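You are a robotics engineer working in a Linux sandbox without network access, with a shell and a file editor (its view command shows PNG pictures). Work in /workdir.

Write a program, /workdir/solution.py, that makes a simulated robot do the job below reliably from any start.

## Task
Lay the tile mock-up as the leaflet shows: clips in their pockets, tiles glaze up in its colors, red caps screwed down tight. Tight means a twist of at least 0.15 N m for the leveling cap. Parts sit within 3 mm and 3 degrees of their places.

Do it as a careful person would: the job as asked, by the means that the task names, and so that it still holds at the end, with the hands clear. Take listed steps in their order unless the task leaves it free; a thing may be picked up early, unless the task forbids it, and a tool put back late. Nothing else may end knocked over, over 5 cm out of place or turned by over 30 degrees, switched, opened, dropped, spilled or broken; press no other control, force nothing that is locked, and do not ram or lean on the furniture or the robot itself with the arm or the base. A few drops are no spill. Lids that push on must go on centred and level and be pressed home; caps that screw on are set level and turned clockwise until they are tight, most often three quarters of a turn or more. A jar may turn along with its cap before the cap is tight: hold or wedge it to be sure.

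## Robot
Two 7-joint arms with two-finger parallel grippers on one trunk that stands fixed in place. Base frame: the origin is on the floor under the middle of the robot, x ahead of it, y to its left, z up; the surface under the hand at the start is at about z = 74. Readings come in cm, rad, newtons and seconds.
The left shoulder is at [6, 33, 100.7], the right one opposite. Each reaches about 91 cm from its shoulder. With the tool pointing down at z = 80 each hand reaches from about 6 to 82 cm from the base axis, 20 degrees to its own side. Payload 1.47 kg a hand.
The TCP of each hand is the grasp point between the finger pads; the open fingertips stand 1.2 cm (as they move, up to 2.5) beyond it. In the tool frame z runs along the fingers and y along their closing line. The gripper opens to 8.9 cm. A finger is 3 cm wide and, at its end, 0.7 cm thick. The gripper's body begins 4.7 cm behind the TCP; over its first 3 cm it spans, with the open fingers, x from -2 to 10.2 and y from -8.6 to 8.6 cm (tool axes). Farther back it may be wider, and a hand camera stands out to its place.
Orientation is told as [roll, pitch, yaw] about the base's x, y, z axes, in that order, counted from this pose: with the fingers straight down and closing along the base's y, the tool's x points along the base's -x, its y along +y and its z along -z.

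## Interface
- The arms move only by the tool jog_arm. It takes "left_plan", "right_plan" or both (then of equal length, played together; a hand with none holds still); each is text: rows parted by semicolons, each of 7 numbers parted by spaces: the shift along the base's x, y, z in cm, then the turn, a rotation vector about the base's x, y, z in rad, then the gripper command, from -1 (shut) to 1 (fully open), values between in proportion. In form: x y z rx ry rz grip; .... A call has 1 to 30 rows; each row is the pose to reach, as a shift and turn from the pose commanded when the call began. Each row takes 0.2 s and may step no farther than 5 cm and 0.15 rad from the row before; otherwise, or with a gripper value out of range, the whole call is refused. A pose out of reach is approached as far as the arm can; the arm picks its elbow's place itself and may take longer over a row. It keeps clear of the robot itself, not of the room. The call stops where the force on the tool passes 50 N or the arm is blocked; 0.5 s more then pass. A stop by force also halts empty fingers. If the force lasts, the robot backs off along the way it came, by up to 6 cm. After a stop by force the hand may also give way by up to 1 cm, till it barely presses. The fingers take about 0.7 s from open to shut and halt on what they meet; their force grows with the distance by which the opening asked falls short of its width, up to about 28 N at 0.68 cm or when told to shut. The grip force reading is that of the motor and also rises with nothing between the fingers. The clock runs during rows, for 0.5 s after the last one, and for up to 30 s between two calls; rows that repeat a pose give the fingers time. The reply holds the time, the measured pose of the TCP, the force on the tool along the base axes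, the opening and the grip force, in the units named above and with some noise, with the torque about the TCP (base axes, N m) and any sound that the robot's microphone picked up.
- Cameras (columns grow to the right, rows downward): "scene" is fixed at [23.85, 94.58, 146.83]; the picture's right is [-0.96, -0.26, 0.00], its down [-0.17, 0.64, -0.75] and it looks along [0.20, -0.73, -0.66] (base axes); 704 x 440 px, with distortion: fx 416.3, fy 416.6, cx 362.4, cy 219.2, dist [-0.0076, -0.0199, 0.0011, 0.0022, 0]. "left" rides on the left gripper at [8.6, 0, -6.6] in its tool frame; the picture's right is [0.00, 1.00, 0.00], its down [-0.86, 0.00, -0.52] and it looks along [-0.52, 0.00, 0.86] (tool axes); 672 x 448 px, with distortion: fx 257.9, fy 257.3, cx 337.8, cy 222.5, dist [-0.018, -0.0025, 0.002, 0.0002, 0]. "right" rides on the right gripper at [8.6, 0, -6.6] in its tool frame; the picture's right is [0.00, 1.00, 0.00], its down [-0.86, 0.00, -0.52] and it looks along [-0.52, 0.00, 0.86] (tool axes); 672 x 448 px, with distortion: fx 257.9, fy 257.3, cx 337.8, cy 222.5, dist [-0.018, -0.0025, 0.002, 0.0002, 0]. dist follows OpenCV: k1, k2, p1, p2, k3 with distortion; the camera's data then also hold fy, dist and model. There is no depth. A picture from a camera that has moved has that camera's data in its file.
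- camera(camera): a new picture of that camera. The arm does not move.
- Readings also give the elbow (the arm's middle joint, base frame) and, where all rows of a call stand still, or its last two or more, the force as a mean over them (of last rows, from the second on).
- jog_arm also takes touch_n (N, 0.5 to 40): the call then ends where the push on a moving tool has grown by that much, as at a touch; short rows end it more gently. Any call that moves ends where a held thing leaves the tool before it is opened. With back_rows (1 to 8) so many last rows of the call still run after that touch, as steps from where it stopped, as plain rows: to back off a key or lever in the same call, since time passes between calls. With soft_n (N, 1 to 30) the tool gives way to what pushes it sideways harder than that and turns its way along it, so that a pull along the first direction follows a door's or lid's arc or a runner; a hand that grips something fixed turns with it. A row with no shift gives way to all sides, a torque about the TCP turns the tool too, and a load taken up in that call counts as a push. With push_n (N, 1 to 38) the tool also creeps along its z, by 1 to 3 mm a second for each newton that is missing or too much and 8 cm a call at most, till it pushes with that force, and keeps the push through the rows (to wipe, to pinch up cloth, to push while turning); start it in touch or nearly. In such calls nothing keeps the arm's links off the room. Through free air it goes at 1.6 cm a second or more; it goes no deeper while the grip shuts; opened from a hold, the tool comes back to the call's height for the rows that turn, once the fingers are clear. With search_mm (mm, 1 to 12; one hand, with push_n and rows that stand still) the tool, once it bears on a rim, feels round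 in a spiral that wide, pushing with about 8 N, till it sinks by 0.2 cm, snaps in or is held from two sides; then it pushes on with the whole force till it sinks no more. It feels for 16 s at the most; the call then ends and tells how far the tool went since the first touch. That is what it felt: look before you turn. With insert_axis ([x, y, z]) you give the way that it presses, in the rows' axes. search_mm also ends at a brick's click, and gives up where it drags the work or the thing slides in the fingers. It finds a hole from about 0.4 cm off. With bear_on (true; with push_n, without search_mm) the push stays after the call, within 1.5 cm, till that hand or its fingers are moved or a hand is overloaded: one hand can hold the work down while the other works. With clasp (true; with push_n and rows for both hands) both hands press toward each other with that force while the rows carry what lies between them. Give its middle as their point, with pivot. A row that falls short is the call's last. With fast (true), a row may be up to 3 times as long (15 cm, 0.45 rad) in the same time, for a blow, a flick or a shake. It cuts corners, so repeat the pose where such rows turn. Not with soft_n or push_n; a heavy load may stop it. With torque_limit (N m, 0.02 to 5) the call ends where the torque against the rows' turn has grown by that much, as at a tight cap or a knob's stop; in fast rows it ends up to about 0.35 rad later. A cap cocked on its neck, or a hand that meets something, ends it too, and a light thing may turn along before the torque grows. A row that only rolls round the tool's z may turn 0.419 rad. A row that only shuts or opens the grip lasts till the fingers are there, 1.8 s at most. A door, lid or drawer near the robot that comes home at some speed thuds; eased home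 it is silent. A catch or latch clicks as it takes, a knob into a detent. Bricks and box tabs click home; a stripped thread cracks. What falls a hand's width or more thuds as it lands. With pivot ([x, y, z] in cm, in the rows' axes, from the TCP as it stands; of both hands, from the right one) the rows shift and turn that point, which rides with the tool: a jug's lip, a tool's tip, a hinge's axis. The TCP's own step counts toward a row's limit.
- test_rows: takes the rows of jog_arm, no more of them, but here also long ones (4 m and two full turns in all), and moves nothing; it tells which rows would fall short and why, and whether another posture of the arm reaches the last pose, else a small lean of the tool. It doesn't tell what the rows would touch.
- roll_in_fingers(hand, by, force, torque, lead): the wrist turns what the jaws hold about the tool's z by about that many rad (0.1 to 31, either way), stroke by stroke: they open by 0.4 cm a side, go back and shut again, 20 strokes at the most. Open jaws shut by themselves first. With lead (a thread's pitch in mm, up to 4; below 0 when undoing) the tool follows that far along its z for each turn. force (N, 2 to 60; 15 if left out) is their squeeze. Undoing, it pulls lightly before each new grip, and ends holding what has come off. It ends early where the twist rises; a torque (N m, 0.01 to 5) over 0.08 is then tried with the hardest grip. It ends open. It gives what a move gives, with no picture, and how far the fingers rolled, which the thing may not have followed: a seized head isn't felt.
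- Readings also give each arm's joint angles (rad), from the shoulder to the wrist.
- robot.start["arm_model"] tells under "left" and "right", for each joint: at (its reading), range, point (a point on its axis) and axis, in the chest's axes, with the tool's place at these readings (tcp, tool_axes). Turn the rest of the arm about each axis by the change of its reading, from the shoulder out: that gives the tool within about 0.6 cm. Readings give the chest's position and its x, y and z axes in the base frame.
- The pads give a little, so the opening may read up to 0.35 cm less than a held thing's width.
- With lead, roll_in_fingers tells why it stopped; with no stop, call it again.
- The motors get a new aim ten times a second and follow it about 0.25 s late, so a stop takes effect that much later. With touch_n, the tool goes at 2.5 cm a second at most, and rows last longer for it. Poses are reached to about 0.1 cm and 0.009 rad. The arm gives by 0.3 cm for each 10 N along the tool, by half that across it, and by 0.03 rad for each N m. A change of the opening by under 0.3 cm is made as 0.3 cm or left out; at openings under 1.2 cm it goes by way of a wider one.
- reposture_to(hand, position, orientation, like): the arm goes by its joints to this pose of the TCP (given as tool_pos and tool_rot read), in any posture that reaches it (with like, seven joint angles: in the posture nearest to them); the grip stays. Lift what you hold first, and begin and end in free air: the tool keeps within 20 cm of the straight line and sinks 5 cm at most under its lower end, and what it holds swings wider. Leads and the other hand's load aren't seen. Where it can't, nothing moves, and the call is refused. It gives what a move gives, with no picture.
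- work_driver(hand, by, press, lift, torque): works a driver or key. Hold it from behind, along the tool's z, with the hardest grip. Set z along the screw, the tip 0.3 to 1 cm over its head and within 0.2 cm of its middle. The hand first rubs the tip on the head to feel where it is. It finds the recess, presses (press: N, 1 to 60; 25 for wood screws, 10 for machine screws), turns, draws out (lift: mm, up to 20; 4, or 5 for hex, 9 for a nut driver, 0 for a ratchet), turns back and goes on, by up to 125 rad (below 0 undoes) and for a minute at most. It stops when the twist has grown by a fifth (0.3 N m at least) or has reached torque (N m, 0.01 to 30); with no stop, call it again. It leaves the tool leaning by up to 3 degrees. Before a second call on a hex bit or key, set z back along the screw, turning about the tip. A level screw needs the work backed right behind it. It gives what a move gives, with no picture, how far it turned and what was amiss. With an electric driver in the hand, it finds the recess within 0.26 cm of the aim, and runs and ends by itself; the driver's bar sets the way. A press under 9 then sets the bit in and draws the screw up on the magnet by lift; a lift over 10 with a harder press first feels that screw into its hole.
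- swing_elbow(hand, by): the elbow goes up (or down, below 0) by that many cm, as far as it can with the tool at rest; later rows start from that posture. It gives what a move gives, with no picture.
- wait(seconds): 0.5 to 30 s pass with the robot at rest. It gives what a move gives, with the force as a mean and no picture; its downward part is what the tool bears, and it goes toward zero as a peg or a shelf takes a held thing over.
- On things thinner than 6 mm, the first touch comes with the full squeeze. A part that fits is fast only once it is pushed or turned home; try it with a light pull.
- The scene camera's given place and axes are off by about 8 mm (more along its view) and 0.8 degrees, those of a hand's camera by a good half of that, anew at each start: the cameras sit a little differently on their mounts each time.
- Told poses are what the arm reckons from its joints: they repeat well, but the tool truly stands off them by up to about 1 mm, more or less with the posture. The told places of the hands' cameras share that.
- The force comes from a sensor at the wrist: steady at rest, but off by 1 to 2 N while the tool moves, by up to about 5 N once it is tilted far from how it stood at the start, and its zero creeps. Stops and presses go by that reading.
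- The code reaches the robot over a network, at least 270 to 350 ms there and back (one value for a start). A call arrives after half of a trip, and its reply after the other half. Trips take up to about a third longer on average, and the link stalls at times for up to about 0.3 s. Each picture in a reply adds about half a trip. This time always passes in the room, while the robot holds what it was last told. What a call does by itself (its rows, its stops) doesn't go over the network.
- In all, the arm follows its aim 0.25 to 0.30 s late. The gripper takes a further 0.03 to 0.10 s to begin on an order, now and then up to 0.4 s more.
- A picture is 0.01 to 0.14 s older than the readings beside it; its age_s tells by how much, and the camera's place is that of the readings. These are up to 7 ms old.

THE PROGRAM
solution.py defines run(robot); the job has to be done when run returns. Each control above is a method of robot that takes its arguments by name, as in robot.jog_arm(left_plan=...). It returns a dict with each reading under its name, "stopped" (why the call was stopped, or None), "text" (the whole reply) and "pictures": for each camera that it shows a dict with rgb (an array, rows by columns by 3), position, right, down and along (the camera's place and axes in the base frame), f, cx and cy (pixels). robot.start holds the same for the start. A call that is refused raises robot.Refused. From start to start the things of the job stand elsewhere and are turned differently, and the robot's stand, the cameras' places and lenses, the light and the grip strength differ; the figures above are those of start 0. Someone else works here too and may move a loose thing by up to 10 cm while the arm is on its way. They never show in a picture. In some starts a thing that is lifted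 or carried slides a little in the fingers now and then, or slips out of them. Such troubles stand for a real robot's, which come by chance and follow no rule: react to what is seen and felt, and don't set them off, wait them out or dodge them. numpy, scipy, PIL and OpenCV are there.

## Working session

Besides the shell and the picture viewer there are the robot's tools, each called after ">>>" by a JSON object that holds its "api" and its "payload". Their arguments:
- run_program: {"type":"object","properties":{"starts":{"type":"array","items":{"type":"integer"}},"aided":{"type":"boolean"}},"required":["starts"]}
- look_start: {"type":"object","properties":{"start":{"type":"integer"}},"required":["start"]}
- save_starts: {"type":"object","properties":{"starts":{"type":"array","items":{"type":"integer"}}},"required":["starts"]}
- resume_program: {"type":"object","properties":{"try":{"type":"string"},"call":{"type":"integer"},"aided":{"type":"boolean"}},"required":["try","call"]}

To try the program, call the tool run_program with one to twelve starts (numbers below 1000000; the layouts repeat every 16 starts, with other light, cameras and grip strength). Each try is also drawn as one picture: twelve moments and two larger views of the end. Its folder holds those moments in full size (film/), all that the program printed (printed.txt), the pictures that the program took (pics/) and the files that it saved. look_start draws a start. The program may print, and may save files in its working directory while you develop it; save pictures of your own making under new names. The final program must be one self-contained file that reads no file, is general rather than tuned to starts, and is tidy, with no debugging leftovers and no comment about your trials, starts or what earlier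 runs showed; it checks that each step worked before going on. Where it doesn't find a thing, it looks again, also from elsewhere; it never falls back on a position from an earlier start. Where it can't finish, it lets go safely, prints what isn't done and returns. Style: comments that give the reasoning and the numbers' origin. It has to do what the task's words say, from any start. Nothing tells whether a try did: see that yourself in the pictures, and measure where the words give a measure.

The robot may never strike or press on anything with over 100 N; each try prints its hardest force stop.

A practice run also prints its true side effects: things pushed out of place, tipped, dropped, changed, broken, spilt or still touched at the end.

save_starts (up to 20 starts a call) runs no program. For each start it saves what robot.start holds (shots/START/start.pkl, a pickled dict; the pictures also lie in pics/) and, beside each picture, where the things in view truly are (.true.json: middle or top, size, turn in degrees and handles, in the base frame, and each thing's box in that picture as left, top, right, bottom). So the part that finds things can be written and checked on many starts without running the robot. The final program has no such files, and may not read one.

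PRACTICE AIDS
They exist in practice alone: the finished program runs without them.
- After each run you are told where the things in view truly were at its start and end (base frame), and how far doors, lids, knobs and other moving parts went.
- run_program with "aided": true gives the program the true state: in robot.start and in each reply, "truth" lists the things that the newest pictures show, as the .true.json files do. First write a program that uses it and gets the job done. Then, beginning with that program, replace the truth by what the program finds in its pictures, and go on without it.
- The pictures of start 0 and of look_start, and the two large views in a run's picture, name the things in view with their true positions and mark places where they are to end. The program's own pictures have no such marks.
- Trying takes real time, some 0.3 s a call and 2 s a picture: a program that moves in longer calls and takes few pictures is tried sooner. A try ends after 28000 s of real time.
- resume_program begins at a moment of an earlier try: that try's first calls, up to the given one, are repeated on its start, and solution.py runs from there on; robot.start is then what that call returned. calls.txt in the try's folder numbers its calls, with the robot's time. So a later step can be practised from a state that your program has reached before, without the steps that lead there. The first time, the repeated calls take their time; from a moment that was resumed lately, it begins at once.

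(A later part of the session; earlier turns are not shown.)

```bash
cd /workdir; cat src/b_vision.py | head -420
```

```text
# --------------------------------------------------------------------------------------
# Pictures
# --------------------------------------------------------------------------------------

# Mixes of red, green and blue in which a thing is brighter than what lies round it.
CONTRAST = {"grey": (0.33, 0.34, 0.33), "white": (0, 0.2, 0.8), "clip": (0, 0.2, 0.8),
            "teal": (-1, 0.5, 0.5), "orange": (1, -1, 0), "yellow": (0.3, 0.7, -1),
            "cap": (0.7, -1.4, 0.4), "bore": (1, 0, 0), "board": (-1.4, 0, 1.6)}


def sample(image, pixels):
    """The image's values at an array of pixel places; 0 outside it."""
    shape = pixels.shape[:-1]
    grid = np.float32(pixels).reshape(shape[0], -1, 2)
    return cv2.remap(image, grid, None, cv2.INTER_LINEAR).reshape(shape + image.shape[2:])


def fill_hull(mask, pixels, value=1):
    hull = cv2.convexHull(np.int32(np.round(pixels * 8)))
    cv2.fillConvexPoly(mask, hull, value, shift=3)


def grown(mask, pixels):
    kernel = cv2.getStructuringElement(cv2.MORPH_ELLIPSE, (2 * pixels + 1, 2 * pixels + 1))
    return cv2.dilate(mask, kernel)


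def told_pose(picture):
    axes = np.array([picture[name] for name in ("right", "down", "along")], float)
    return Pose(picture["position"], Rotation.from_matrix(axes.T).as_matrix())


class Camera:
    """What has been learnt about one camera in this start."""

    def __init__(self):
        self.mount = np.zeros(6)    # how it sits off its told pose, as for Pose.nudged
        self.calibrated = False
        self.wood = None            # the table's tint in its pictures


class View:
    """One picture and the camera's model. tool, opening and load belong to a hand's camera."""

    def __init__(self, picture, camera, tool=None, opening=None, load=()):
        self.camera, self.tool, self.opening, self.load = camera, tool, opening, load
        self.told = told_pose(picture)
        self.pose = self.told.nudged(camera.mount)
        self.focal = np.array([picture["f"], picture.get("fy", picture["f"])])
        self.centre = np.array([picture["cx"], picture["cy"]])
        self.dist = np.array(picture.get("dist", np.zeros(5)), float)
        self.rgb = cv2.GaussianBlur(np.float32(picture["rgb"]), (0, 0), 0.6)
        self.channels = {}

    def project(self, points):
        local = self.pose.local(points)
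        # The lens's polynomial folds back far outside the picture, so rays are held in.
        flat = local[..., :2] / np.maximum(local[..., 2:], 1e-3)
        flat /= np.maximum(1, norm(flat) / 2.4)[..., None]
        x, y = flat[..., 0], flat[..., 1]
        k1, k2, p1, p2, k3 = self.dist
        r2 = x * x + y * y
        radial = 1 + r2 * (k1 + r2 * (k2 + r2 * k3))
        bent = np.stack([x * radial + 2 * p1 * x * y + p2 * (r2 + 2 * x * x),
                         y * radial + 2 * p2 * x * y + p1 * (r2 + 2 * y * y)], -1)
        return bent * self.focal + self.centre

    def channel(self, name):
        if name not in self.channels:
            self.channels[name] = self.rgb @ np.float32(CONTRAST[name])
        return self.channels[name]

    def clear(self, pieces=(), hide_load=True):
        """1 where the picture shows neither the fingers, their load nor the convex pieces."""
        mask = np.zeros(self.rgb.shape[:2], np.uint8)
        if self.tool is not None:
            for piece in finger_pieces(self.opening):
                fill_hull(mask, self.project(self.tool(piece)))
            # A mount that is still unknown, some 0.6 cm off, moves the fingers by 18 px.
            mask = grown(mask, 1 if self.camera.calibrated else 18)
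        for piece in (*pieces, *(self.load if hide_load else ())):
            if self.pose.local(piece)[:, 2].max() > 0:
                fill_hull(mask, self.project(piece))
        mask[[0, -1]] = mask[:, [0, -1]] = 1
        return np.float32(1 - grown(mask, 1))


class Plan:
    """A view laid flat onto the level plane at height z: rows run along y, columns along x."""

    def __init__(self, view, low, high, z, step, pieces=()):
        self.view, self.low, self.z, self.step = view, np.array(low, float), z, step
        x, y = np.meshgrid(*(np.arange(a, b, step) for a, b in zip(low, high)))
        self.points = np.dstack([x, y, np.full_like(x, z)])
        pixels = view.project(self.points)
        self.rgb = sample(view.rgb, pixels)
        self.sight = view, view.clear(pieces)
        self.seen = np.float32(sample(self.sight[1], pixels) > 0.99)

    def cells(self, points):
        """Where points off the plane appear on it, in columns and rows."""
        eye = self.view.pose.t
        scale = (eye[2] - self.z) / np.maximum(eye[2] - points[..., 2:], 0.5)
        return ((eye + (points - eye) * scale)[..., :2] - self.low) / self.step

    def covered(self, pieces):
        mask = np.zeros(self.seen.shape, np.uint8)
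        for piece in pieces:
            fill_hull(mask, self.cells(piece))
        return mask


def tint(rgb):
    """Log ratios red to green and blue to green, which hardly change with the light's level."""
    log = np.log(rgb + 4)
    return log[..., [0, 2]] - log[..., 1:2]


# --------------------------------------------------------------------------------------
# Fitting a known shape to the edges in a picture
# --------------------------------------------------------------------------------------

# Points on a thing's edges, the edges' directions, and the ways to their brighter side.
Edges = namedtuple("Edges", "points along bright channel")
# Of the edge points in_view, the picture bears out a count, and so a share.
Fit = namedtuple("Fit", "pose share count in_view")


def straight_edge(start, end, bright, channel, spacing=0.5):
    start, end = np.array(start, float), np.array(end, float)
    count = max(2, round(norm(end - start) / spacing))
    points = start + np.outer((np.arange(count) + 0.5) / count, end - start)
    return Edges(points, np.tile((end - start) / norm(end - start), (count, 1)),
                 np.tile(np.array(bright, float), (count, 1)), np.full(count, channel, "U8"))


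def rectangle_edges(half_x, half_y, z, channel, spacing=0.5, hole=False):
    """The four sides, each with its outward direction. The rounded corners are left out."""
    for outward in np.array([(1, 0, 0), (0, 1, 0), (-1, 0, 0), (0, -1, 0)], float):
        middle = outward * (half_x, half_y, 0) + z * UP
        half = np.cross(UP, outward) * (half_x - 0.25, half_y - 0.25, 0)
        bright = outward if hole else -outward
        yield straight_edge(middle - half, middle + half, bright, channel, spacing), outward


def round_edge(radius, z, channel, hole=False):
    points = circle(radius, z, 40)
    outward = points * (1, 1, 0) / radius
    return Edges(points, np.cross(UP, outward), outward if hole else -outward,
                 np.full(len(points), channel, "U8"))


def joined(edges):
    return Edges(*map(np.concatenate, zip(*edges)))


def some(edges, keep):
    return Edges(*(field[keep] for field in edges))


def placed(edges, pose):
    return Edges(pose(edges.points), edges.along @ pose.R.T, edges.bright @ pose.R.T,
                 edges.channel)


def behind(points, eye, piece, margin=0.12):
    """Which points lie within a convex piece's outline, as seen from the eye."""
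    def flat(p):
        return np.float32((p - eye)[:, :2] / np.maximum(eye[2] - p[:, 2:], 0.5))
    corners = cv2.convexHull(flat(piece))[:, 0]
    sides = np.roll(corners, -1, 0) - corners
    inward = sides[:, ::-1] * (-1, 1) / (norm(sides)[:, None] + 1e-9)
    return ((flat(points)[:, None] - corners) * inward).sum(2).min(1) > -margin / eye[2]


def part_edges(kind, eye):
    """The edges of a part that show clearly from the eye; all in the part's frame."""
    if kind == "clip":
        # The stem takes on the colour of what it stands on, so only the plate is used.
        # The plate's own sides may look white or dark, which matters from nearby.
        plate = joined(side for side, outward in rectangle_edges(*PLATE_HALF, PLATE_HEIGHT, kind, 0.2)
                       if norm(eye) > 28 or (eye - side.points[0]) @ outward < 0.15 * eye[2])
        return some(plate, ~behind(plate.points, eye, SHAPES[kind][1]))
    if kind == "cap":
        foot, top = round_edge(CAP_FLANGE, 0, kind), round_edge(CAP_BODY, CAP_HEIGHT, kind)
        near = ((foot.points - eye) * foot.bright).sum(1) > 0
        foot.points[~near, 2] = CAP_RIM
        return joined([some(foot, ~behind(foot.points, eye, SHAPES[kind][1])),
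                       some(top, ~behind(top.points, eye, circle(CAP_FLANGE, 0))),
                       round_edge(CAP_BORE, CAP_HEIGHT, "bore", hole=True)])
    sides = []
    for side, outward in rectangle_edges(TILE_HALF_LENGTH[kind] - GLAZE_INSET,
                                         TILE_HALF_WIDTH - GLAZE_INSET, TILE_HEIGHT, kind, 0.3):
        # Where a side faces the eye, colour ends with the glaze, but white with the light.
        if (eye - side.points[0]) @ outward > 0:
            side.points[:, 2] -= GLAZE_DEPTH / (2 if kind == "white" else 1)
        sides.append(side)
    return joined(sides)


def board_edges(eye, pockets=POCKETS):
    """The ribs, empty pockets, label and outline as seen from the eye, in the board's frame."""
    edges = []
    for (start, end), side in product(RIBS, (-1, 1)):
        across = side * np.cross(UP, np.r_[np.subtract(end, start), 0])
        across /= norm(across)
        rib = straight_edge((*start, 0), (*end, 0), across, "grey", 0.8)
        # A rib's outline is its foot, or its ridge where that covers the foot.
        ridge = (rib.points - eye) @ across * RIB_HEIGHT / (eye[2] - RIB_HEIGHT) > RIB_HALF
        rib.points[ridge, 2] = RIB_HEIGHT
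        rib.points[~ridge] += RIB_HALF * across
        gaps = np.abs(rib.points[:, None, :2] - POCKETS).max(2).min(1) < 2.1
        edges.append(some(rib, ~gaps))
    for x, y in pockets:
        for side, _ in rectangle_edges(*POCKET_HALF, 0, "grey", 0.4, hole=True):
            edges.append(placed(some(side, abs(side.points[:, 1]) > 0.6), Pose((x, y, 0))))
    label = Pose((0, (LABEL_FRONT + LABEL_BACK) / 2, 0))
    for side, outward in rectangle_edges(LABEL_X, (LABEL_BACK - LABEL_FRONT) / 2, 0, "grey"):
        if outward[1] < 1:      # its back edge meets the bright trim
            edges.append(placed(side, label))
    outline = Pose((0, (BOARD_FRONT + BOARD_BACK) / 2, 0))
    for side, outward in rectangle_edges(BOARD_X, (BOARD_BACK - BOARD_FRONT) / 2, 0, "board", 1):
        side = placed(side, outline)
        if (eye - side.points[0]) @ outward < 0:
            edges.append(side)
    return joined(edges)


def trace(view, edges, clear, reach):
    """Looks across each expected edge point, reach px to either side, for the real edge.

    Returns the places found, the directions looked along, which points are in view and at
    which of them an edge was found.
    """
    pixels = view.project(edges.points)
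    along = view.project(edges.points + 0.02 * edges.along) - pixels
    along /= norm(along)[:, None] + 1e-9
    across = along[:, ::-1] * (-1, 1)
    bright = view.project(edges.points + 0.02 * edges.bright) - pixels
    across *= np.sign((bright * across).sum(1))[:, None]
    offsets = np.arange(-reach - 1, reach + 1.01, 0.25)
    line = pixels[:, None] + across[:, None] * offsets[:, None]
    free = sample(clear, line) > 0.99
    middle = len(offsets) // 2
    in_view = free[:, middle - 4:middle + 5].all(1)
    offsets = offsets[2:-2]

    def slopes(name, rows):
        profile = sum(sample(view.channel(name), line[rows] + k * along[rows, None])
                      for k in (-1, 0, 1)) / 3
        return (profile[:, 4:] - profile[:, :-4]) * (free[rows, 4:] & free[rows, :-4])

    slope = np.zeros((len(pixels), len(offsets)), np.float32)
    for name in np.unique(edges.channel):
        rows = edges.channel == name
        slope[rows] = own = slopes(name, rows)
        if name in TILES:    # under glare a glaze has the edge of a white one
            glare = slopes("white", rows)
            slope[rows] = np.where((glare.max(1) > 2 * own.max(1) + 4)[:, None], glare, own)
    peak = (slope * np.exp(-0.5 * (offsets / reach) ** 2))[:, 1:-1].argmax(1) + 1
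    rows = np.arange(len(peak))
    for _ in range(2):      # the weighting shifts a peak a little, so climb to the true one
        peak = np.clip(peak + np.argmax([slope[rows, peak + k] for k in (-1, 0, 1)], 0) - 1,
                       1, len(offsets) - 2)
    before, top, after = (slope[rows, peak + k] for k in (-1, 0, 1))
    fine = np.clip(0.5 * (before - after) / np.minimum(before - 2 * top + after, -1e-6), -1, 1)
    # 4 grey levels a pixel is well over the grain and the wood's own figure.
    found = in_view & (top > 4) & (top >= np.maximum(before, after))
    return pixels + across * (offsets[peak] + 0.25 * fine)[:, None], across, in_view, found


def solve(misfit, x, spread, scale):
    """Robust least squares of a misfit in pixels, with x held near 0 by a prior spread.

    Entries with a spread of 0 stay as they are.
    """
    x, free = np.array(x, float), np.flatnonzero(spread)
    prior = np.diag(np.asarray(spread, float)[free] ** -2.0)
    first = misfit(x)
    jacobian = np.stack([(misfit(x + 1e-4 * step) - first) / 1e-4
                         for step in np.eye(len(x))[free]], 1)
    for _ in range(4):
        residual = misfit(x)
        # Neighbouring points share their errors, so each counts as good to 1 px only.
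        weighted = jacobian.T / (1 + (residual / scale) ** 2) ** 2
        x[free] -= np.linalg.solve(weighted @ jacobian + prior,
                                   weighted @ residual + prior @ x[free])
    return x


def fit_edges(sights, guess, edges_from, spread, reaches=(6, 3, 2)):
    """Moves a pose, within a prior spread in its own axes, till its edges match the pictures.

    sights are pairs of a view and its mask of what is clear.
    """
    x = np.zeros(6)
    for reach in reaches:
        pose, traces = guess.nudged(x), []
        for view, clear in sights:
            edges = edges_from(pose.local(view.pose.t))
            pixels, across, in_view, found = trace(view, placed(edges, pose), clear, reach)
            traces.append((view, some(edges, in_view), pixels[in_view], across[in_view], found[in_view]))
        found = np.concatenate([found for *_, found in traces])
        if found.sum() < 8:
            return Fit(guess, 0.0, int(found.sum()), len(found))

        def misfit(step):
            pose = guess.nudged(step)
            return np.concatenate([((view.project(pose(edges.points)) - pixels) * across).sum(1)
                                   for view, edges, pixels, across, _ in traces])[found]

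        x = solve(misfit, x, spread, max(0.8, reach / 2))
    # An edge is borne out within a pixel or, from nearby, within the parts' 1 mm of play.
    play = np.concatenate([0.1 * view.focal[0] / norm(pose(edges.points) - view.pose.t)
                           for view, edges, *_ in traces])
    found[found] = abs(misfit(x)) < np.clip(play[found], 1, 2)
    # Edges that run one way would still match if the thing were shifted along them.
    across = np.concatenate([abs(edges.along[:, 0]) < 0.7 for _, edges, *_ in traces])
    shares = [found[group].mean() + 0.2 for group in (across, ~across) if group.sum() > 7]
    return Fit(guess.nudged(x), min([found.mean(), *shares]), int(found.sum()), len(found))


LYING = (0.5, 0.5, 0, 0, 0, 0.2)    # prior spread of a part that lies flat at a known height


def fit_part(sights, part, spread=LYING, reaches=(6, 3, 2)):
    spread = np.array(spread, float)
    if part.kind == "cap":
        spread[5] = 0               # it is round
    return fit_edges(sights, part.pose, lambda eye: part_edges(part.kind, eye), spread, reaches)


def fit_board(view, guess, spread, laid=(), others=(), reaches=(6, 3, 2)):
    """laid are the parts that sit on the board, with their poses in its frame."""
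    empty = [pocket for pocket in POCKETS
             if all(norm(part.pose.t[:2] - pocket) > 1 for part in laid)]

    def edges_from(eye):
        # The parts have some play, so only every other one of their points is taken.
        edges = joined([board_edges(eye, empty)] + [
            placed(some(part_edges(part.kind, part.pose.local(eye)), slice(None, None, 2)), part.pose)
            for part in laid if part.kind != "cap"])
        for piece in (piece for part in laid for piece in part.pieces()):
            lower = edges.points[:, 2] < piece[:, 2].max() - 0.3
            edges = some(edges, ~(lower & behind(edges.points, eye, piece)))
        return edges

    return fit_edges([(view, view.clear(others))], guess, edges_from, spread, reaches)


def calibrate(views, board, height_spread):
    """Finds a hand camera's mount and the board's pose from several views of the bare board.

    Each view's own fit gives the camera's pose over the board. Views that are turned
    against each other then part the mount's error from the board's place. Each view may
    also be off by the arm's own error. Returns the board's pose, or None.
    """
    camera = views[0].camera
    traced = []
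    for view in views:
        fit = fit_board(view, board, (1, 1, 1, 0.02, 0.02, 0.03), reaches=(20, 12, 6, 3, 2))
        if fit.share > 0.6 and fit.count > 80:
            edges = board_edges(fit.pose.local(view.pose.t))
            pixels, across, _, found = trace(view, placed(edges, fit.pose), view.clear(), 2)
            traced.append((view, edges.points[found], pixels[found], across[found]))
    if len(traced) < len(views) - 1:
        return None

    def misfit(x):
        parts = []
        for (view, points, pixels, across), slip in zip(traced, x[12:].reshape(-1, 3)):
            view.pose = view.told.shifted(slip).nudged(x[:6])
            parts.append(((view.project(board.nudged(x[6:12])(points)) - pixels) * across).sum(1))
        return np.concatenate(parts)

    spread = np.r_[0.5, 0.5, 1, [0.01] * 3, 2, 2, height_spread, 0, 0, 0.05,
                   [0.04] * 3 * len(traced)]
    x = np.zeros(len(spread))
    for scale in (30, 5, 1):
        x = solve(misfit, x, spread, scale)
    # Had the board been moved between the views, no mount would suit them all.
    agreed = np.median(abs(misfit(x))) < 0.45 and abs(x[12:]).max() < 0.15
    if agreed:
        camera.mount, camera.calibrated = x[:6], True
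    for view in views:
        view.pose = view.told.nudged(camera.mount)
    return board.nudged(x[6:12]) if agreed else None


# --------------------------------------------------------------------------------------
# Searching a picture for the board, the leaflet and the parts
# --------------------------------------------------------------------------------------

WORKSPACE = ((12.0, -72.0), (102.0, 82.0))      # what the arms can get at, and some more


def correlate(image, kernel):
    return cv2.filter2D(image, -1, kernel, borderType=cv2.BORDER_CONSTANT)


def search_board(view, floor, laid=(), others=()):
    """Matches a drawing of the board, in every turn, to the view. Returns (score, pose)."""
    step, size = 0.4, 113
    plan = Plan(view, *WORKSPACE, floor, step, others)

    def lines(grey, seen):
        log = np.log(grey + 10) * seen
        near, far = (cv2.GaussianBlur(log, (0, 0), s) / (cv2.GaussianBlur(seen, (0, 0), s) + 1e-3)
                     for s in (1, 4))
        return np.clip(near - far, -0.3, 0.3) * seen

    def cells(points):
        return np.asarray(points)[:, :2] * 4 / step + 2 * size - 0.5

    # Drawn four times as fine, in the things' rough grey levels.
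    drawing = np.full((4 * size, 4 * size), 150, np.float32)
    inside = np.zeros_like(drawing)
    fill_hull(inside, cells(list(product((-BOARD_X, BOARD_X), (BOARD_FRONT, BOARD_BACK)))))
    fill_hull(drawing, cells(list(product((-LABEL_X, LABEL_X), (LABEL_FRONT, LABEL_BACK)))), 185)
    for ends in RIBS:
```

```bash
cd /workdir; sed -n 420,670p src/b_vision.py; cat src/b_stray.py
```

```text
    for ends in RIBS:
        fill_hull(drawing, cells(np.vstack([box(0.2, 0.2, 0, 0) + (*end, 0) for end in ends])), 50)
    for pocket in POCKETS:
        fill_hull(drawing, cells(box(*POCKET_HALF, 0, 0) + (*pocket, 0)), 45)
    greys = {"clip": 190, "white": 210, "teal": 90, "orange": 120, "yellow": 140, "cap": 70}
    for part in laid:
        fill_hull(drawing, cells(part.pieces()[0]), greys[part.kind])
    drawing, inside = (cv2.resize(image, (size, size), interpolation=cv2.INTER_AREA)
                       for image in (drawing, inside))
    pattern = lines(drawing, inside)
    picture = lines(plan.rgb.mean(2), plan.seen)
    best = (0.0, None)
    for degrees in range(0, 360, 3):
        matrix = cv2.getRotationMatrix2D((size // 2, size // 2), -degrees, 1)
        kernel, area = (cv2.warpAffine(image, matrix, (size, size)) for image in (pattern, inside))
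        # A normalised correlation that counts unseen parts of the board against a match.
        energy = np.maximum(correlate(picture ** 2, area), 0.1 * (kernel ** 2).sum())
        score = correlate(picture, kernel) / np.sqrt(energy * (kernel ** 2).sum())
        cell = np.unravel_index(score.argmax(), score.shape)
        if score[cell] > best[0]:
            best = (float(score[cell]), Pose.level(*plan.points[cell], math.radians(degrees)))
    return best


def leaflet_pattern():
    """Points on the sheet, in the leaflet's frame, and how light the print is there."""
    print_ = np.ones((298, 421), np.float32)        # mm, from the sheet's lower left corner
    step = np.array([(46, 246), (119, 231), (103, 186), (31, 201)])
    for index in range(7):
        fill_hull(print_, step + (134 * (index % 3), -87.5 * (index // 3)), 0.65 if index else 0.4)
    fill_hull(print_, np.array([(173, 87), (265, 69), (246, 12), (153, 31)]), 0.4)
    print_[10:80, 299:388] = 0.4                    # the view from above
    print_[274:292, 14:203] = 0.6                   # the title
    across, up = (a.ravel() for a in np.meshgrid(np.arange(6, 420, 17), np.arange(5, 297, 17)))
    points = SHEET(np.c_[np.zeros(len(up)), SHEET_WIDTH / 2 - across / 10, up / 10])
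    return points, cv2.GaussianBlur(print_, (0, 0), 4)[up, across]


def search_leaflet(views, table, near=None):
    """Matches the leaflet's print to the views. Returns (score, pose).

    Without a pose to look near, it is sought all over the table, facing the robot.
    """
    points, shades = leaflet_pattern()
    images = [(view, cv2.GaussianBlur(np.log(view.channel("white") + 10), (0, 0), 1.5),
               view.clear()) for view in views]

    def scores(places):
        cos, sin = np.cos(places[:, 2:]), np.sin(places[:, 2:])
        x, y, z = points.T
        world = np.dstack([places[:, :1] + cos * x - sin * y, places[:, 1:2] + sin * x + cos * y,
                           table + z + 0 * cos])
        total = np.zeros(len(places))
        for view, image, clear in images:
            pixels = view.project(world)
            seen = sample(clear, pixels) > 0.99
            count = seen.sum(1, keepdims=True) + 1e-6
            a, b = ((v - (v * seen).sum(1, keepdims=True) / count) * seen
                    for v in (sample(image, pixels), shades))
            match = (a * b).sum(1) / np.sqrt((a * a).sum(1) * (b * b).sum(1) + 1e-6)
            total += match * np.sqrt(count[:, 0] / len(points))
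        return total / len(images)

    if near is None:
        grid = product(np.arange(50, 100, 1.5), np.arange(-30, 45, 1.5), np.arange(-0.5, 0.6, 0.1))
        places = np.array(list(grid))
        places = places[np.argsort(np.concatenate(
            [scores(chunk) for chunk in np.array_split(places, 20)]))[-8:]]
    else:
        places = np.array([[*near.t[:2], near.yaw]])
    moves = np.array(list(product((-1, 0, 1), repeat=3))) * (1, 1, 0.06)
    for size in (1, 0.6, 0.4, 0.25, 0.15, 0.1):
        trials = places[:, None] + size * moves
        score = scores(trials.reshape(-1, 3)).reshape(len(places), -1)
        places = trials[np.arange(len(places)), score.argmax(1)]
    x, y, yaw = places[score.max(1).argmax()]
    return float(score.max()), Pose.level(x, y, table, yaw)


def leaflet_pieces(pose):
    """The sheet in strips (the lens bends its long edges), with the stand behind it."""
    strips = []
    for y, z in product(np.arange(-3, 3) * SHEET_WIDTH / 6, np.arange(4) * SHEET_HEIGHT / 4):
        front = SHEET(box(0.3, SHEET_WIDTH / 12 + 0.3, z - 0.4, z + SHEET_HEIGHT / 4 + 0.3)
                      + (0, y + SHEET_WIDTH / 12, 0))
        strips.append(pose(np.r_[front, front * (1, 1, 0) + (3, 0, 0)]))
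    return strips


def wood_tint(view, board):
    """The table's tint, from a band round the board, where most of what shows is table."""
    plan = Plan(view, board.t[:2] - (14, 40), board.t[:2] + (14, 40), board.t[2] - BOARD_FLOOR, 0.5)
    beside = (np.abs(board.local(plan.points)[..., :2]) > (BOARD_X + 2, 15)).any(2)
    return np.median(tint(plan.rgb[beside & (plan.seen > 0)]), 0)


def colour_maps(plan, board, known=()):
    """For each kind of part, and for the table, how much each cell has its colour (0 to 1).

    The tints are taken against the table's, which cancels the camera's and the light's
    cast. Each ramp lies in the gap between two of the things' tints.
    """
    red, blue = np.moveaxis(tint(plan.rgb) - plan.view.camera.wood, -1, 0)
    light = np.log(plan.rgb[..., 1] + 4)
    seen = plan.seen > 0
    wood = seen & (abs(blue - red) < 0.1) & (abs(red) < 0.1)
    level = np.median(light[wood]) if wood.sum() > 50 else 5.0
    lit = ramp(plan.rgb.max(2), 25, 45)     # tints of near black are only grain
    white = ramp(blue - red, 0.07, 0.17) * ramp(red, -0.45, -0.3) * ramp(light - level, -0.6, -0.3)
    # The board has the same tint as a white part; there only the lightness tells. The
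    # floor's own is found by leaving out, more and more, what is lighter than it.
    local = board.local(plan.points)
    on_board = (abs(local[..., 0]) < BOARD_X + 0.5) & (abs(local[..., 1] + 0.6) < 13.6)
    grey = on_board & seen & (white > 0.5) & (plan.covered(known) == 0)
    floor = np.full_like(light, np.percentile(light[grey], 40) if grey.any() else level)
    for margin, size in ((1.0, 5), (0.12, 4), (0.08, 3), (0.06, 2.5), (0.05, 2.5)):
        weight = np.float32(grey & (light < floor + margin) & (light > floor - 0.2))
        floor += (cv2.GaussianBlur((light - floor) * weight, (0, 0), size / plan.step)
                  / (cv2.GaussianBlur(weight, (0, 0), size / plan.step) + 0.02))
    white[on_board] *= ramp(light - floor, 0.07, 0.17)[on_board]
    maps = {"teal": ramp(red, -0.25, -0.42),
            "yellow": ramp(blue + red, -0.2, -0.4) * ramp(abs(red), 0.3, 0.2),
            "orange": ramp(red, 0.17, 0.28) * ramp(red, 0.78, 0.62),
            "cap": ramp(red, 0.55, 0.72), "white": white, "clip": white}
    maps["table"] = 1 - np.max(list(maps.values()), 0)
    return {kind: np.float32(value * lit * plan.seen) for kind, value in maps.items()}


class Search(Plan):
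    """The search of one view for parts that rest at a height. hidden: pieces to leave out."""

    def __init__(self, view, board, height, hidden):
        eye = view.pose.t
        # Flatter than about 25 degrees, a look tells little.
        radius = min(70, 2.1 * (eye[2] - height))
        super().__init__(view, np.maximum(WORKSPACE[0], eye[:2] - radius),
                         np.minimum(WORKSPACE[1], eye[:2] + radius), height + 0.5, 0.2, hidden)
        self.height = height
        self.maps = colour_maps(self, board)

    def masks(self, part, corner=(0, 0), shape=None):
        """The cells that must have a part's colour, and those round it that must not."""
        masks = []
        for piece in part.pieces():
            masks.append(np.zeros(shape or self.seen.shape, np.uint8))
            glazed = part.kind in TILES
            fill_hull(masks[-1], self.cells(piece[1::2] if glazed else piece) - corner)
        whole = np.max(masks, 0)
        inside = masks[0] * (1 - masks[1]) if part.kind == "clip" else whole
        return inside, grown(whole, 4) - grown(whole, 1)

    def share(self, name, mask):
        """How much of the mask's cells in view have a colour; 0 if few are in view."""
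        return float((self.maps[name] * mask).sum() / max((self.seen * mask).sum(), 20))

    def is_gone(self, part):
        """Whether the bare table shows where the part was."""
        inside, _ = self.masks(part)
        return (norm(part.pose.t - self.view.pose.t) < 55 and self.share("table", inside) > 0.6
                and (self.seen * inside).sum() > 0.5 * inside.sum())

    def match(self, kind, place):
        """The best match of a part's outline near a place. Returns (score, pose)."""
        colour = self.maps[kind]
        if kind in TILES:
            colour = np.maximum(colour, self.maps["white"])     # glare whitens a glaze
        extent = {"clip": 3.0, "cap": 5.0}.get(kind) or TILE_HALF_LENGTH[kind] + 1.5
        half, margin = round(extent / self.step) + 3, round(0.7 * extent / self.step)
        column, row = np.round((place - self.low) / self.step).astype(int)
        place = np.r_[self.low + self.step * np.array([column, row]), self.height]
        size = 2 * (half + margin) + 1
        images = [np.pad(image, half + margin)[row:row + size, column:column + size]
                  for image in (colour, self.seen)]
        best = (0.0, None)
        for yaw in np.radians(np.arange(0, 180, {"cap": 180, "clip": 9}.get(kind, 4))):
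            inside, outside = self.masks(Part(kind, Pose.level(*place, yaw)),
                                         (column - half, row - half), (2 * half + 1,) * 2)
            sums = [cv2.matchTemplate(image, np.float32(mask), cv2.TM_CCORR)
                    for mask in (inside, outside) for image in images]
            # 70 % of the part and half of its surroundings must be in view to count in full.
            score = (sums[0] / np.maximum(sums[1], 0.7 * inside.sum())
                     - sums[2] / np.maximum(sums[3], 1)) * ramp(sums[3] / outside.sum(), 0, 0.5)
            j, i = np.unravel_index(score.argmax(), score.shape)
            if score[j, i] > best[0]:
                shift = self.step * np.array([i - margin, j - margin, 0])
                best = (float(score[j, i]), Pose.level(*(place + shift), yaw))
        return best

    def has_colour(self, part):
        inside, outside = self.masks(part)
        if part.kind not in ("white", "clip"):
            return self.share(part.kind, inside) > 0.12
        # The robot's base and the stand have the tint of white too, but they aren't lighter
        # than what is round them, or that isn't the table.
        light = [np.median(self.rgb[..., 2][mask * self.seen > 0]) if (mask * self.seen).any()
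                 else 0 for mask in (inside, outside)]
        return light[0] > 1.12 * light[1] and self.share("table", outside) > 0.4 and all(
            self.share(other, inside) < 0.1 for other in ("teal", "orange", "yellow"))

    def refined(self, part):
        """The part fitted to the picture's edges, or None if they don't bear it out."""
        # A clip's plate is nearly square; only its edges tell which way the stem runs.
        turns = (0, math.pi / 2) if part.kind == "clip" else (0,)
        fit = max((fit_part([self.sight], Part(part.kind, part.pose * Pose.level(0, 0, 0, yaw)),
                            reaches=(5, 3, 2)) for yaw in turns),
                  key=lambda fit: fit.share)
        fitted = Part(part.kind, fit.pose, part.score * fit.share,
                      norm(fit.pose.t - self.view.pose.t))
        if fit.share > 0.55 and norm(fit.pose.t - part.pose.t) < 1 and self.has_colour(fitted):
            return fitted
        return None

    def parts(self, known=()):
        """The parts that the view shows. Known ones may be hidden in part or whitened by glare."""
        found = [part for old in known if norm(old.pose.t - self.view.pose.t) < 30
                 and (part := self.refined(Part(old.kind, old.pose, min(old.score + 0.1, 0.85))))]
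        for kind in STOCK:
            least, most = {"clip": (3, 45), "cap": (6, 120)}.get(kind) or (
                1.5 * TILE_HALF_LENGTH[kind], 50 * TILE_HALF_LENGTH[kind])
            width = 9 if kind == "white" else 3     # clips and streaks are too thin for tiles
            blobs = cv2.morphologyEx(np.uint8(self.maps[kind] > 0.5), cv2.MORPH_OPEN,
                                     np.ones((width, width)))
            _, _, stats, centres = cv2.connectedComponentsWithStats(blobs)
            for area, centre in zip(stats[1:, 4] * self.step ** 2, centres[1:]):
                if least < area < most:
                    score, pose = self.match(kind, self.low + centre * self.step)
                    part = score > 0.45 and self.refined(Part(kind, pose, score))
                    if part and part.score > 0.45 and part.distance < 70:
                        found.append(part)
        # Two parts can't lie in one place; a spot of glare on a tile may pass for a clip.
        found.sort(key=lambda part: -part.score - 0.3 * (part.kind != "clip"))
        kept = []
        for part in found:
            if not any(overlap(part, other) for other in kept):
                kept.append(part)
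        return kept


def overlap(a, b):
    """Whether two parts' footprints share more than a sliver."""
    outlines = [cv2.convexHull(np.float32(part.pieces()[0][:, :2])) for part in (a, b)]
    return cv2.intersectConvexConvex(*outlines)[0] > 2.0



# --------------------------------------------------------------------------------------
# Finding a part that has fallen, and so may lie anyhow and on anything
# --------------------------------------------------------------------------------------

TOPPLED = 1.0                       # tilted by more, a clip or a cap has fallen over


def box_skin(half, middle, spacing):
    """Rows of point, outward normal and area for the faces of a box."""
    rows = []
    for axis, side in product(range(3), (-1, 1)):
        counts = np.ceil(2 * np.array(half) / spacing).astype(int)
        counts[axis] = 1
        spans = [(2 * np.arange(n) + 1 - n) / n * size for n, size in zip(counts, half)]
        spans[axis] = [side * half[axis]]
        area = 4 * np.prod(half) / half[axis] / counts.prod()
        rows += [(*np.add(point, middle), *side * np.eye(3)[axis], area) for point in product(*spans)]
    return np.array(rows)


def skin(kind):
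    """Rows of point, outward normal and area for the faces that have a part's colour."""
    if kind == "clip":
        stem = (CLIP_HEIGHT - PLATE_HEIGHT) / 2
        return np.r_[box_skin((*PLATE_HALF, PLATE_HEIGHT / 2), PLATE_HEIGHT / 2 * UP, 0.6),
                     box_skin((*STEM_HALF, stem), (CLIP_HEIGHT - stem) * UP, 0.7)]
    if kind == "cap":
        outline = np.array([(CAP_BORE, 0), (CAP_BODY, 0), (CAP_FLANGE, 0), (CAP_FLANGE, CAP_RIM),
                            (CAP_BODY, CAP_CONE), (CAP_BODY, 1.4), (CAP_BODY, 2.05),
                            (CAP_BODY, CAP_HEIGHT), (CAP_BORE, CAP_HEIGHT)])
        return np.vstack([np.c_[circle(*(a + b) / 2, 16), circle(*unit(b - a)[::-1] * (1, -1), 16),
                                np.full(16, math.pi * (a + b)[0] * norm(b - a) / 16)]
                          for a, b in zip(outline, outline[1:])])
    faces = box_skin((TILE_HALF_LENGTH[kind], TILE_HALF_WIDTH, TILE_HEIGHT / 2),
                     TILE_HEIGHT / 2 * UP, 0.75)
    return faces[faces[:, 5] > 0]


def rest_attitudes(kind):
    """The turns in which a part comes to rest: upright, or on its rim and its top."""
    return {"clip": [(0, 0, 0), (1.97, 0, 0), (0, 1.81, 0)],
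            "cap": [(0, 0, 0), (1.83, 0, 0), (math.pi, 0, 0)]}.get(kind, [(0, 0, 0)])


def leaders(places, scores, count, crowd):
    """The indices of the best scores, with no more than a crowd of them within 2.5 cm."""
    chosen = []
    for index in np.argsort(-scores):
        if len(chosen) < count and (norm(places[chosen] - places[index]) < 2.5).sum() < crowd:
            chosen.append(index)
    return chosen


class Hunt:
    """The search for one part round a place, in views from several sides.

    A pose scores by how much of the part's colour its outline takes in, less what else it
    takes in. Where known parts explain the colour, it counts neither way.
    """

    def __init__(self, kind, place, views, board, known, hidden):
        self.kind = kind
        self.middle = max(piece[:, 2].max() for piece in SHAPES[kind]) / 3 * UP
        self.skin = skin(kind) - (*self.middle, 0, 0, 0, 0)
        self.plans = [Plan(view, place[:2] - 19, place[:2] + 19, board.t[2], 0.14, hidden)
                      for view in views]
        self.evidence = [self.weigh(plan, board, known) for plan in self.plans]
        # The ground's height; within 3 mm of a step it may be that of either side.
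        plan = self.plans[0]
        ground = np.full_like(plan.seen, board.t[2] - BOARD_FLOOR)
        pieces = [piece for part in known for piece in part.pieces() if part.pose.tilt < 0.1]
        for piece in sorted([board(BOARD_SHAPE)] + pieces, key=lambda piece: piece[:, 2].max()):
            fill_hull(ground, (piece[:, :2] - plan.low) / plan.step, piece[:, 2].max())
        self.ground = np.dstack([change(ground, np.ones((5, 5))) for change in (cv2.erode, cv2.dilate)])

    def weigh(self, plan, board, known):
        maps = colour_maps(plan, board, [piece for part in known for piece in part.pieces()])
        whites = ("white", "clip")
        kinds = whites if self.kind in whites else (self.kind,)
        explained = plan.covered(piece for part in known if part.kind in kinds
                                 for piece in part.pieces())
        evidence = 2 * maps[self.kind] - 1
        if self.kind in whites:     # the trim and the label are light, too
            x, y = np.moveaxis(abs(board.local(plan.points)[..., :2]), -1, 0)
            rim = np.maximum(x - 15.3, y - 10.8)
            explained[(0 < rim) & ((rim < 1.0) | (rim < 2.8) & (x < LABEL_X))] = 1
        elif self.kind != "cap":    # glare
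            evidence = np.minimum(evidence + maps["white"], 1)
        if self.kind == "clip":     # nothing of a clip is 4 cm wide
            explained |= cv2.morphologyEx(np.uint8(evidence > 0), cv2.MORPH_OPEN, np.ones((29, 29)))
        evidence[(grown(explained, 2) > 0) & (evidence > 0)] = 0
        return cv2.GaussianBlur(evidence * plan.seen, (0, 0), 1.2)

    def scores(self, middles, turns):
        """For each pose, the evidence within its outline and that outline's size."""
        matrices = turns.as_matrix().transpose(0, 2, 1)
        points, normals = self.skin[:, :3] @ matrices + middles[:, None], self.skin[:, 3:6] @ matrices
        # Faces of a clip that don't look up take on the colour of the ground.
        areas = self.skin[:, 6] * (ramp(normals[..., 2], 0.1, 0.4) if self.kind == "clip" else 1)
        total = size = 0
        for plan, evidence in zip(self.plans, self.evidence):
            rays = plan.view.pose.t - points
            angles = areas * np.maximum((rays * normals).sum(2), 0) / norm(rays) ** 3
            total = total + (angles * sample(evidence, plan.cells(points))).sum(1)
            size = size + angles.sum(1)
        # A part neither sinks into what is under it nor floats, though a rib may bear it.
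        ground = sample(self.ground, (points[..., :2] - plan.low) / plan.step)
        over_low, over_high = (points[..., 2:] - ground).min(1).T
        rest = TILE_HEIGHT if self.kind in TILES else 0      # only its top is listed
        amiss = np.maximum(rest - 0.45 - over_low, 0) + np.maximum(over_high - rest - 0.5, 0)
        return total - 0.5 * amiss * size, size

    def candidates(self, count=2400):
        """Poses drawn at random over the part's colour, and then climbing to their peaks."""
        random = np.random.default_rng(0)
        middles = []
        for plan, evidence in zip(self.plans, self.evidence):
            _, blobs, stats, _ = cv2.connectedComponentsWithStats(np.uint8(cv2.blur(evidence, (5, 5)) > 0.3))
            if blobs.any():
                # A patch that is bigger than the part, like the floor, gets no more draws.
                odds = 1 / np.maximum(stats[blobs[blobs > 0], 4] * plan.step ** 2, self.skin[:, 6].sum() / 2)
                spots = random.choice(plan.points[blobs > 0], count // len(self.plans), p=odds / odds.sum())
                rays = plan.view.pose.t - spots
                middles.append(spots + rays / rays[:, 2:] * random.uniform(-1, 2.5, (len(spots), 1)))
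        if not middles:
            return []
        middles = np.vstack(middles)
        turns = (Rotation.from_rotvec(random.uniform(-math.pi, math.pi, (len(middles), 1)) * UP)
                 * Rotation.from_rotvec(random.choice(rest_attitudes(self.kind), len(middles))))
        score, _ = self.scores(middles, turns)
        # A far corner moves as much by a turn as by a shift.
        turn_step = np.array([0.5, 0.5, 1]) / norm(self.skin[:, :3]).max()
        for keep, step in zip(np.geomspace(150, 24, 28).astype(int), np.geomspace(0.8, 0.03, 28)):
            parents = np.repeat(leaders(middles, score, keep, keep // 6), 12)
            noise = random.normal(0, step, (len(parents), 6)) * (random.random((len(parents), 6)) < 0.6)
            noise[::12] = 0
            middles = middles[parents] + noise[:, :3]
            turns = Rotation.from_rotvec(noise[:, 3:] * turn_step) * turns[parents]
            score, size = self.scores(middles, turns)
            best = score.reshape(-1, 12).argmax(1) + np.arange(0, len(score), 12)
            middles, turns, score, size = middles[best], turns[best], score[best], size[best]
        return [Part(self.kind, Pose(middles[i], turns[i].as_matrix()) * Pose(-self.middle),
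                     score[i] / size[i]) for i in leaders(middles, score, 12, 2)]

    def contrast(self, part):
        """By how much (0 to 1) the part stands out from its surroundings in two of the views."""
        contrasts = [0.0, 0.0]
        for plan, evidence in zip(self.plans, self.evidence):
            inside = plan.covered(part.pieces())
            around = (grown(inside, 6) - grown(inside, 2)) * plan.seen
            if (inside * plan.seen).sum() > 0.5 * inside.sum() and around.sum() > 20:
                contrasts.append(-(evidence * around).sum() / around.sum())
        return float(ramp(sorted(contrasts)[-2], 0.0, 0.5))

    def refined(self, part):
        """An upright part fitted to its edges, which also tell whether it is really there."""
        if part.pose.tilt > TOPPLED:
            return Part(self.kind, part.pose, part.score * self.contrast(part))
        sights = [plan.sight for plan in self.plans]
        turns = (0, math.pi / 2) if self.kind == "clip" else (0,)
        fit = max((fit_part(sights, Part(self.kind, part.pose * Pose.level(0, 0, 0, yaw)),
                            (0.5, 0.5, 0.5, 0.2, 0.2, 0.2), (8, 5, 3, 2)) for yaw in turns),
                  key=lambda fit: fit.share)
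        total, size = self.scores(fit.pose(self.middle)[None], Rotation.from_matrix(fit.pose.R[None]))
        return Part(self.kind, fit.pose, float(ramp(total[0] / size[0], -0.2, 0.4)) * fit.share)

    def part(self):
        """The part that suits the views best, or None."""
        best = max(map(self.refined, self.candidates()), key=lambda part: part.score, default=None)
        return best if best and best.score > 0.45 else None
```

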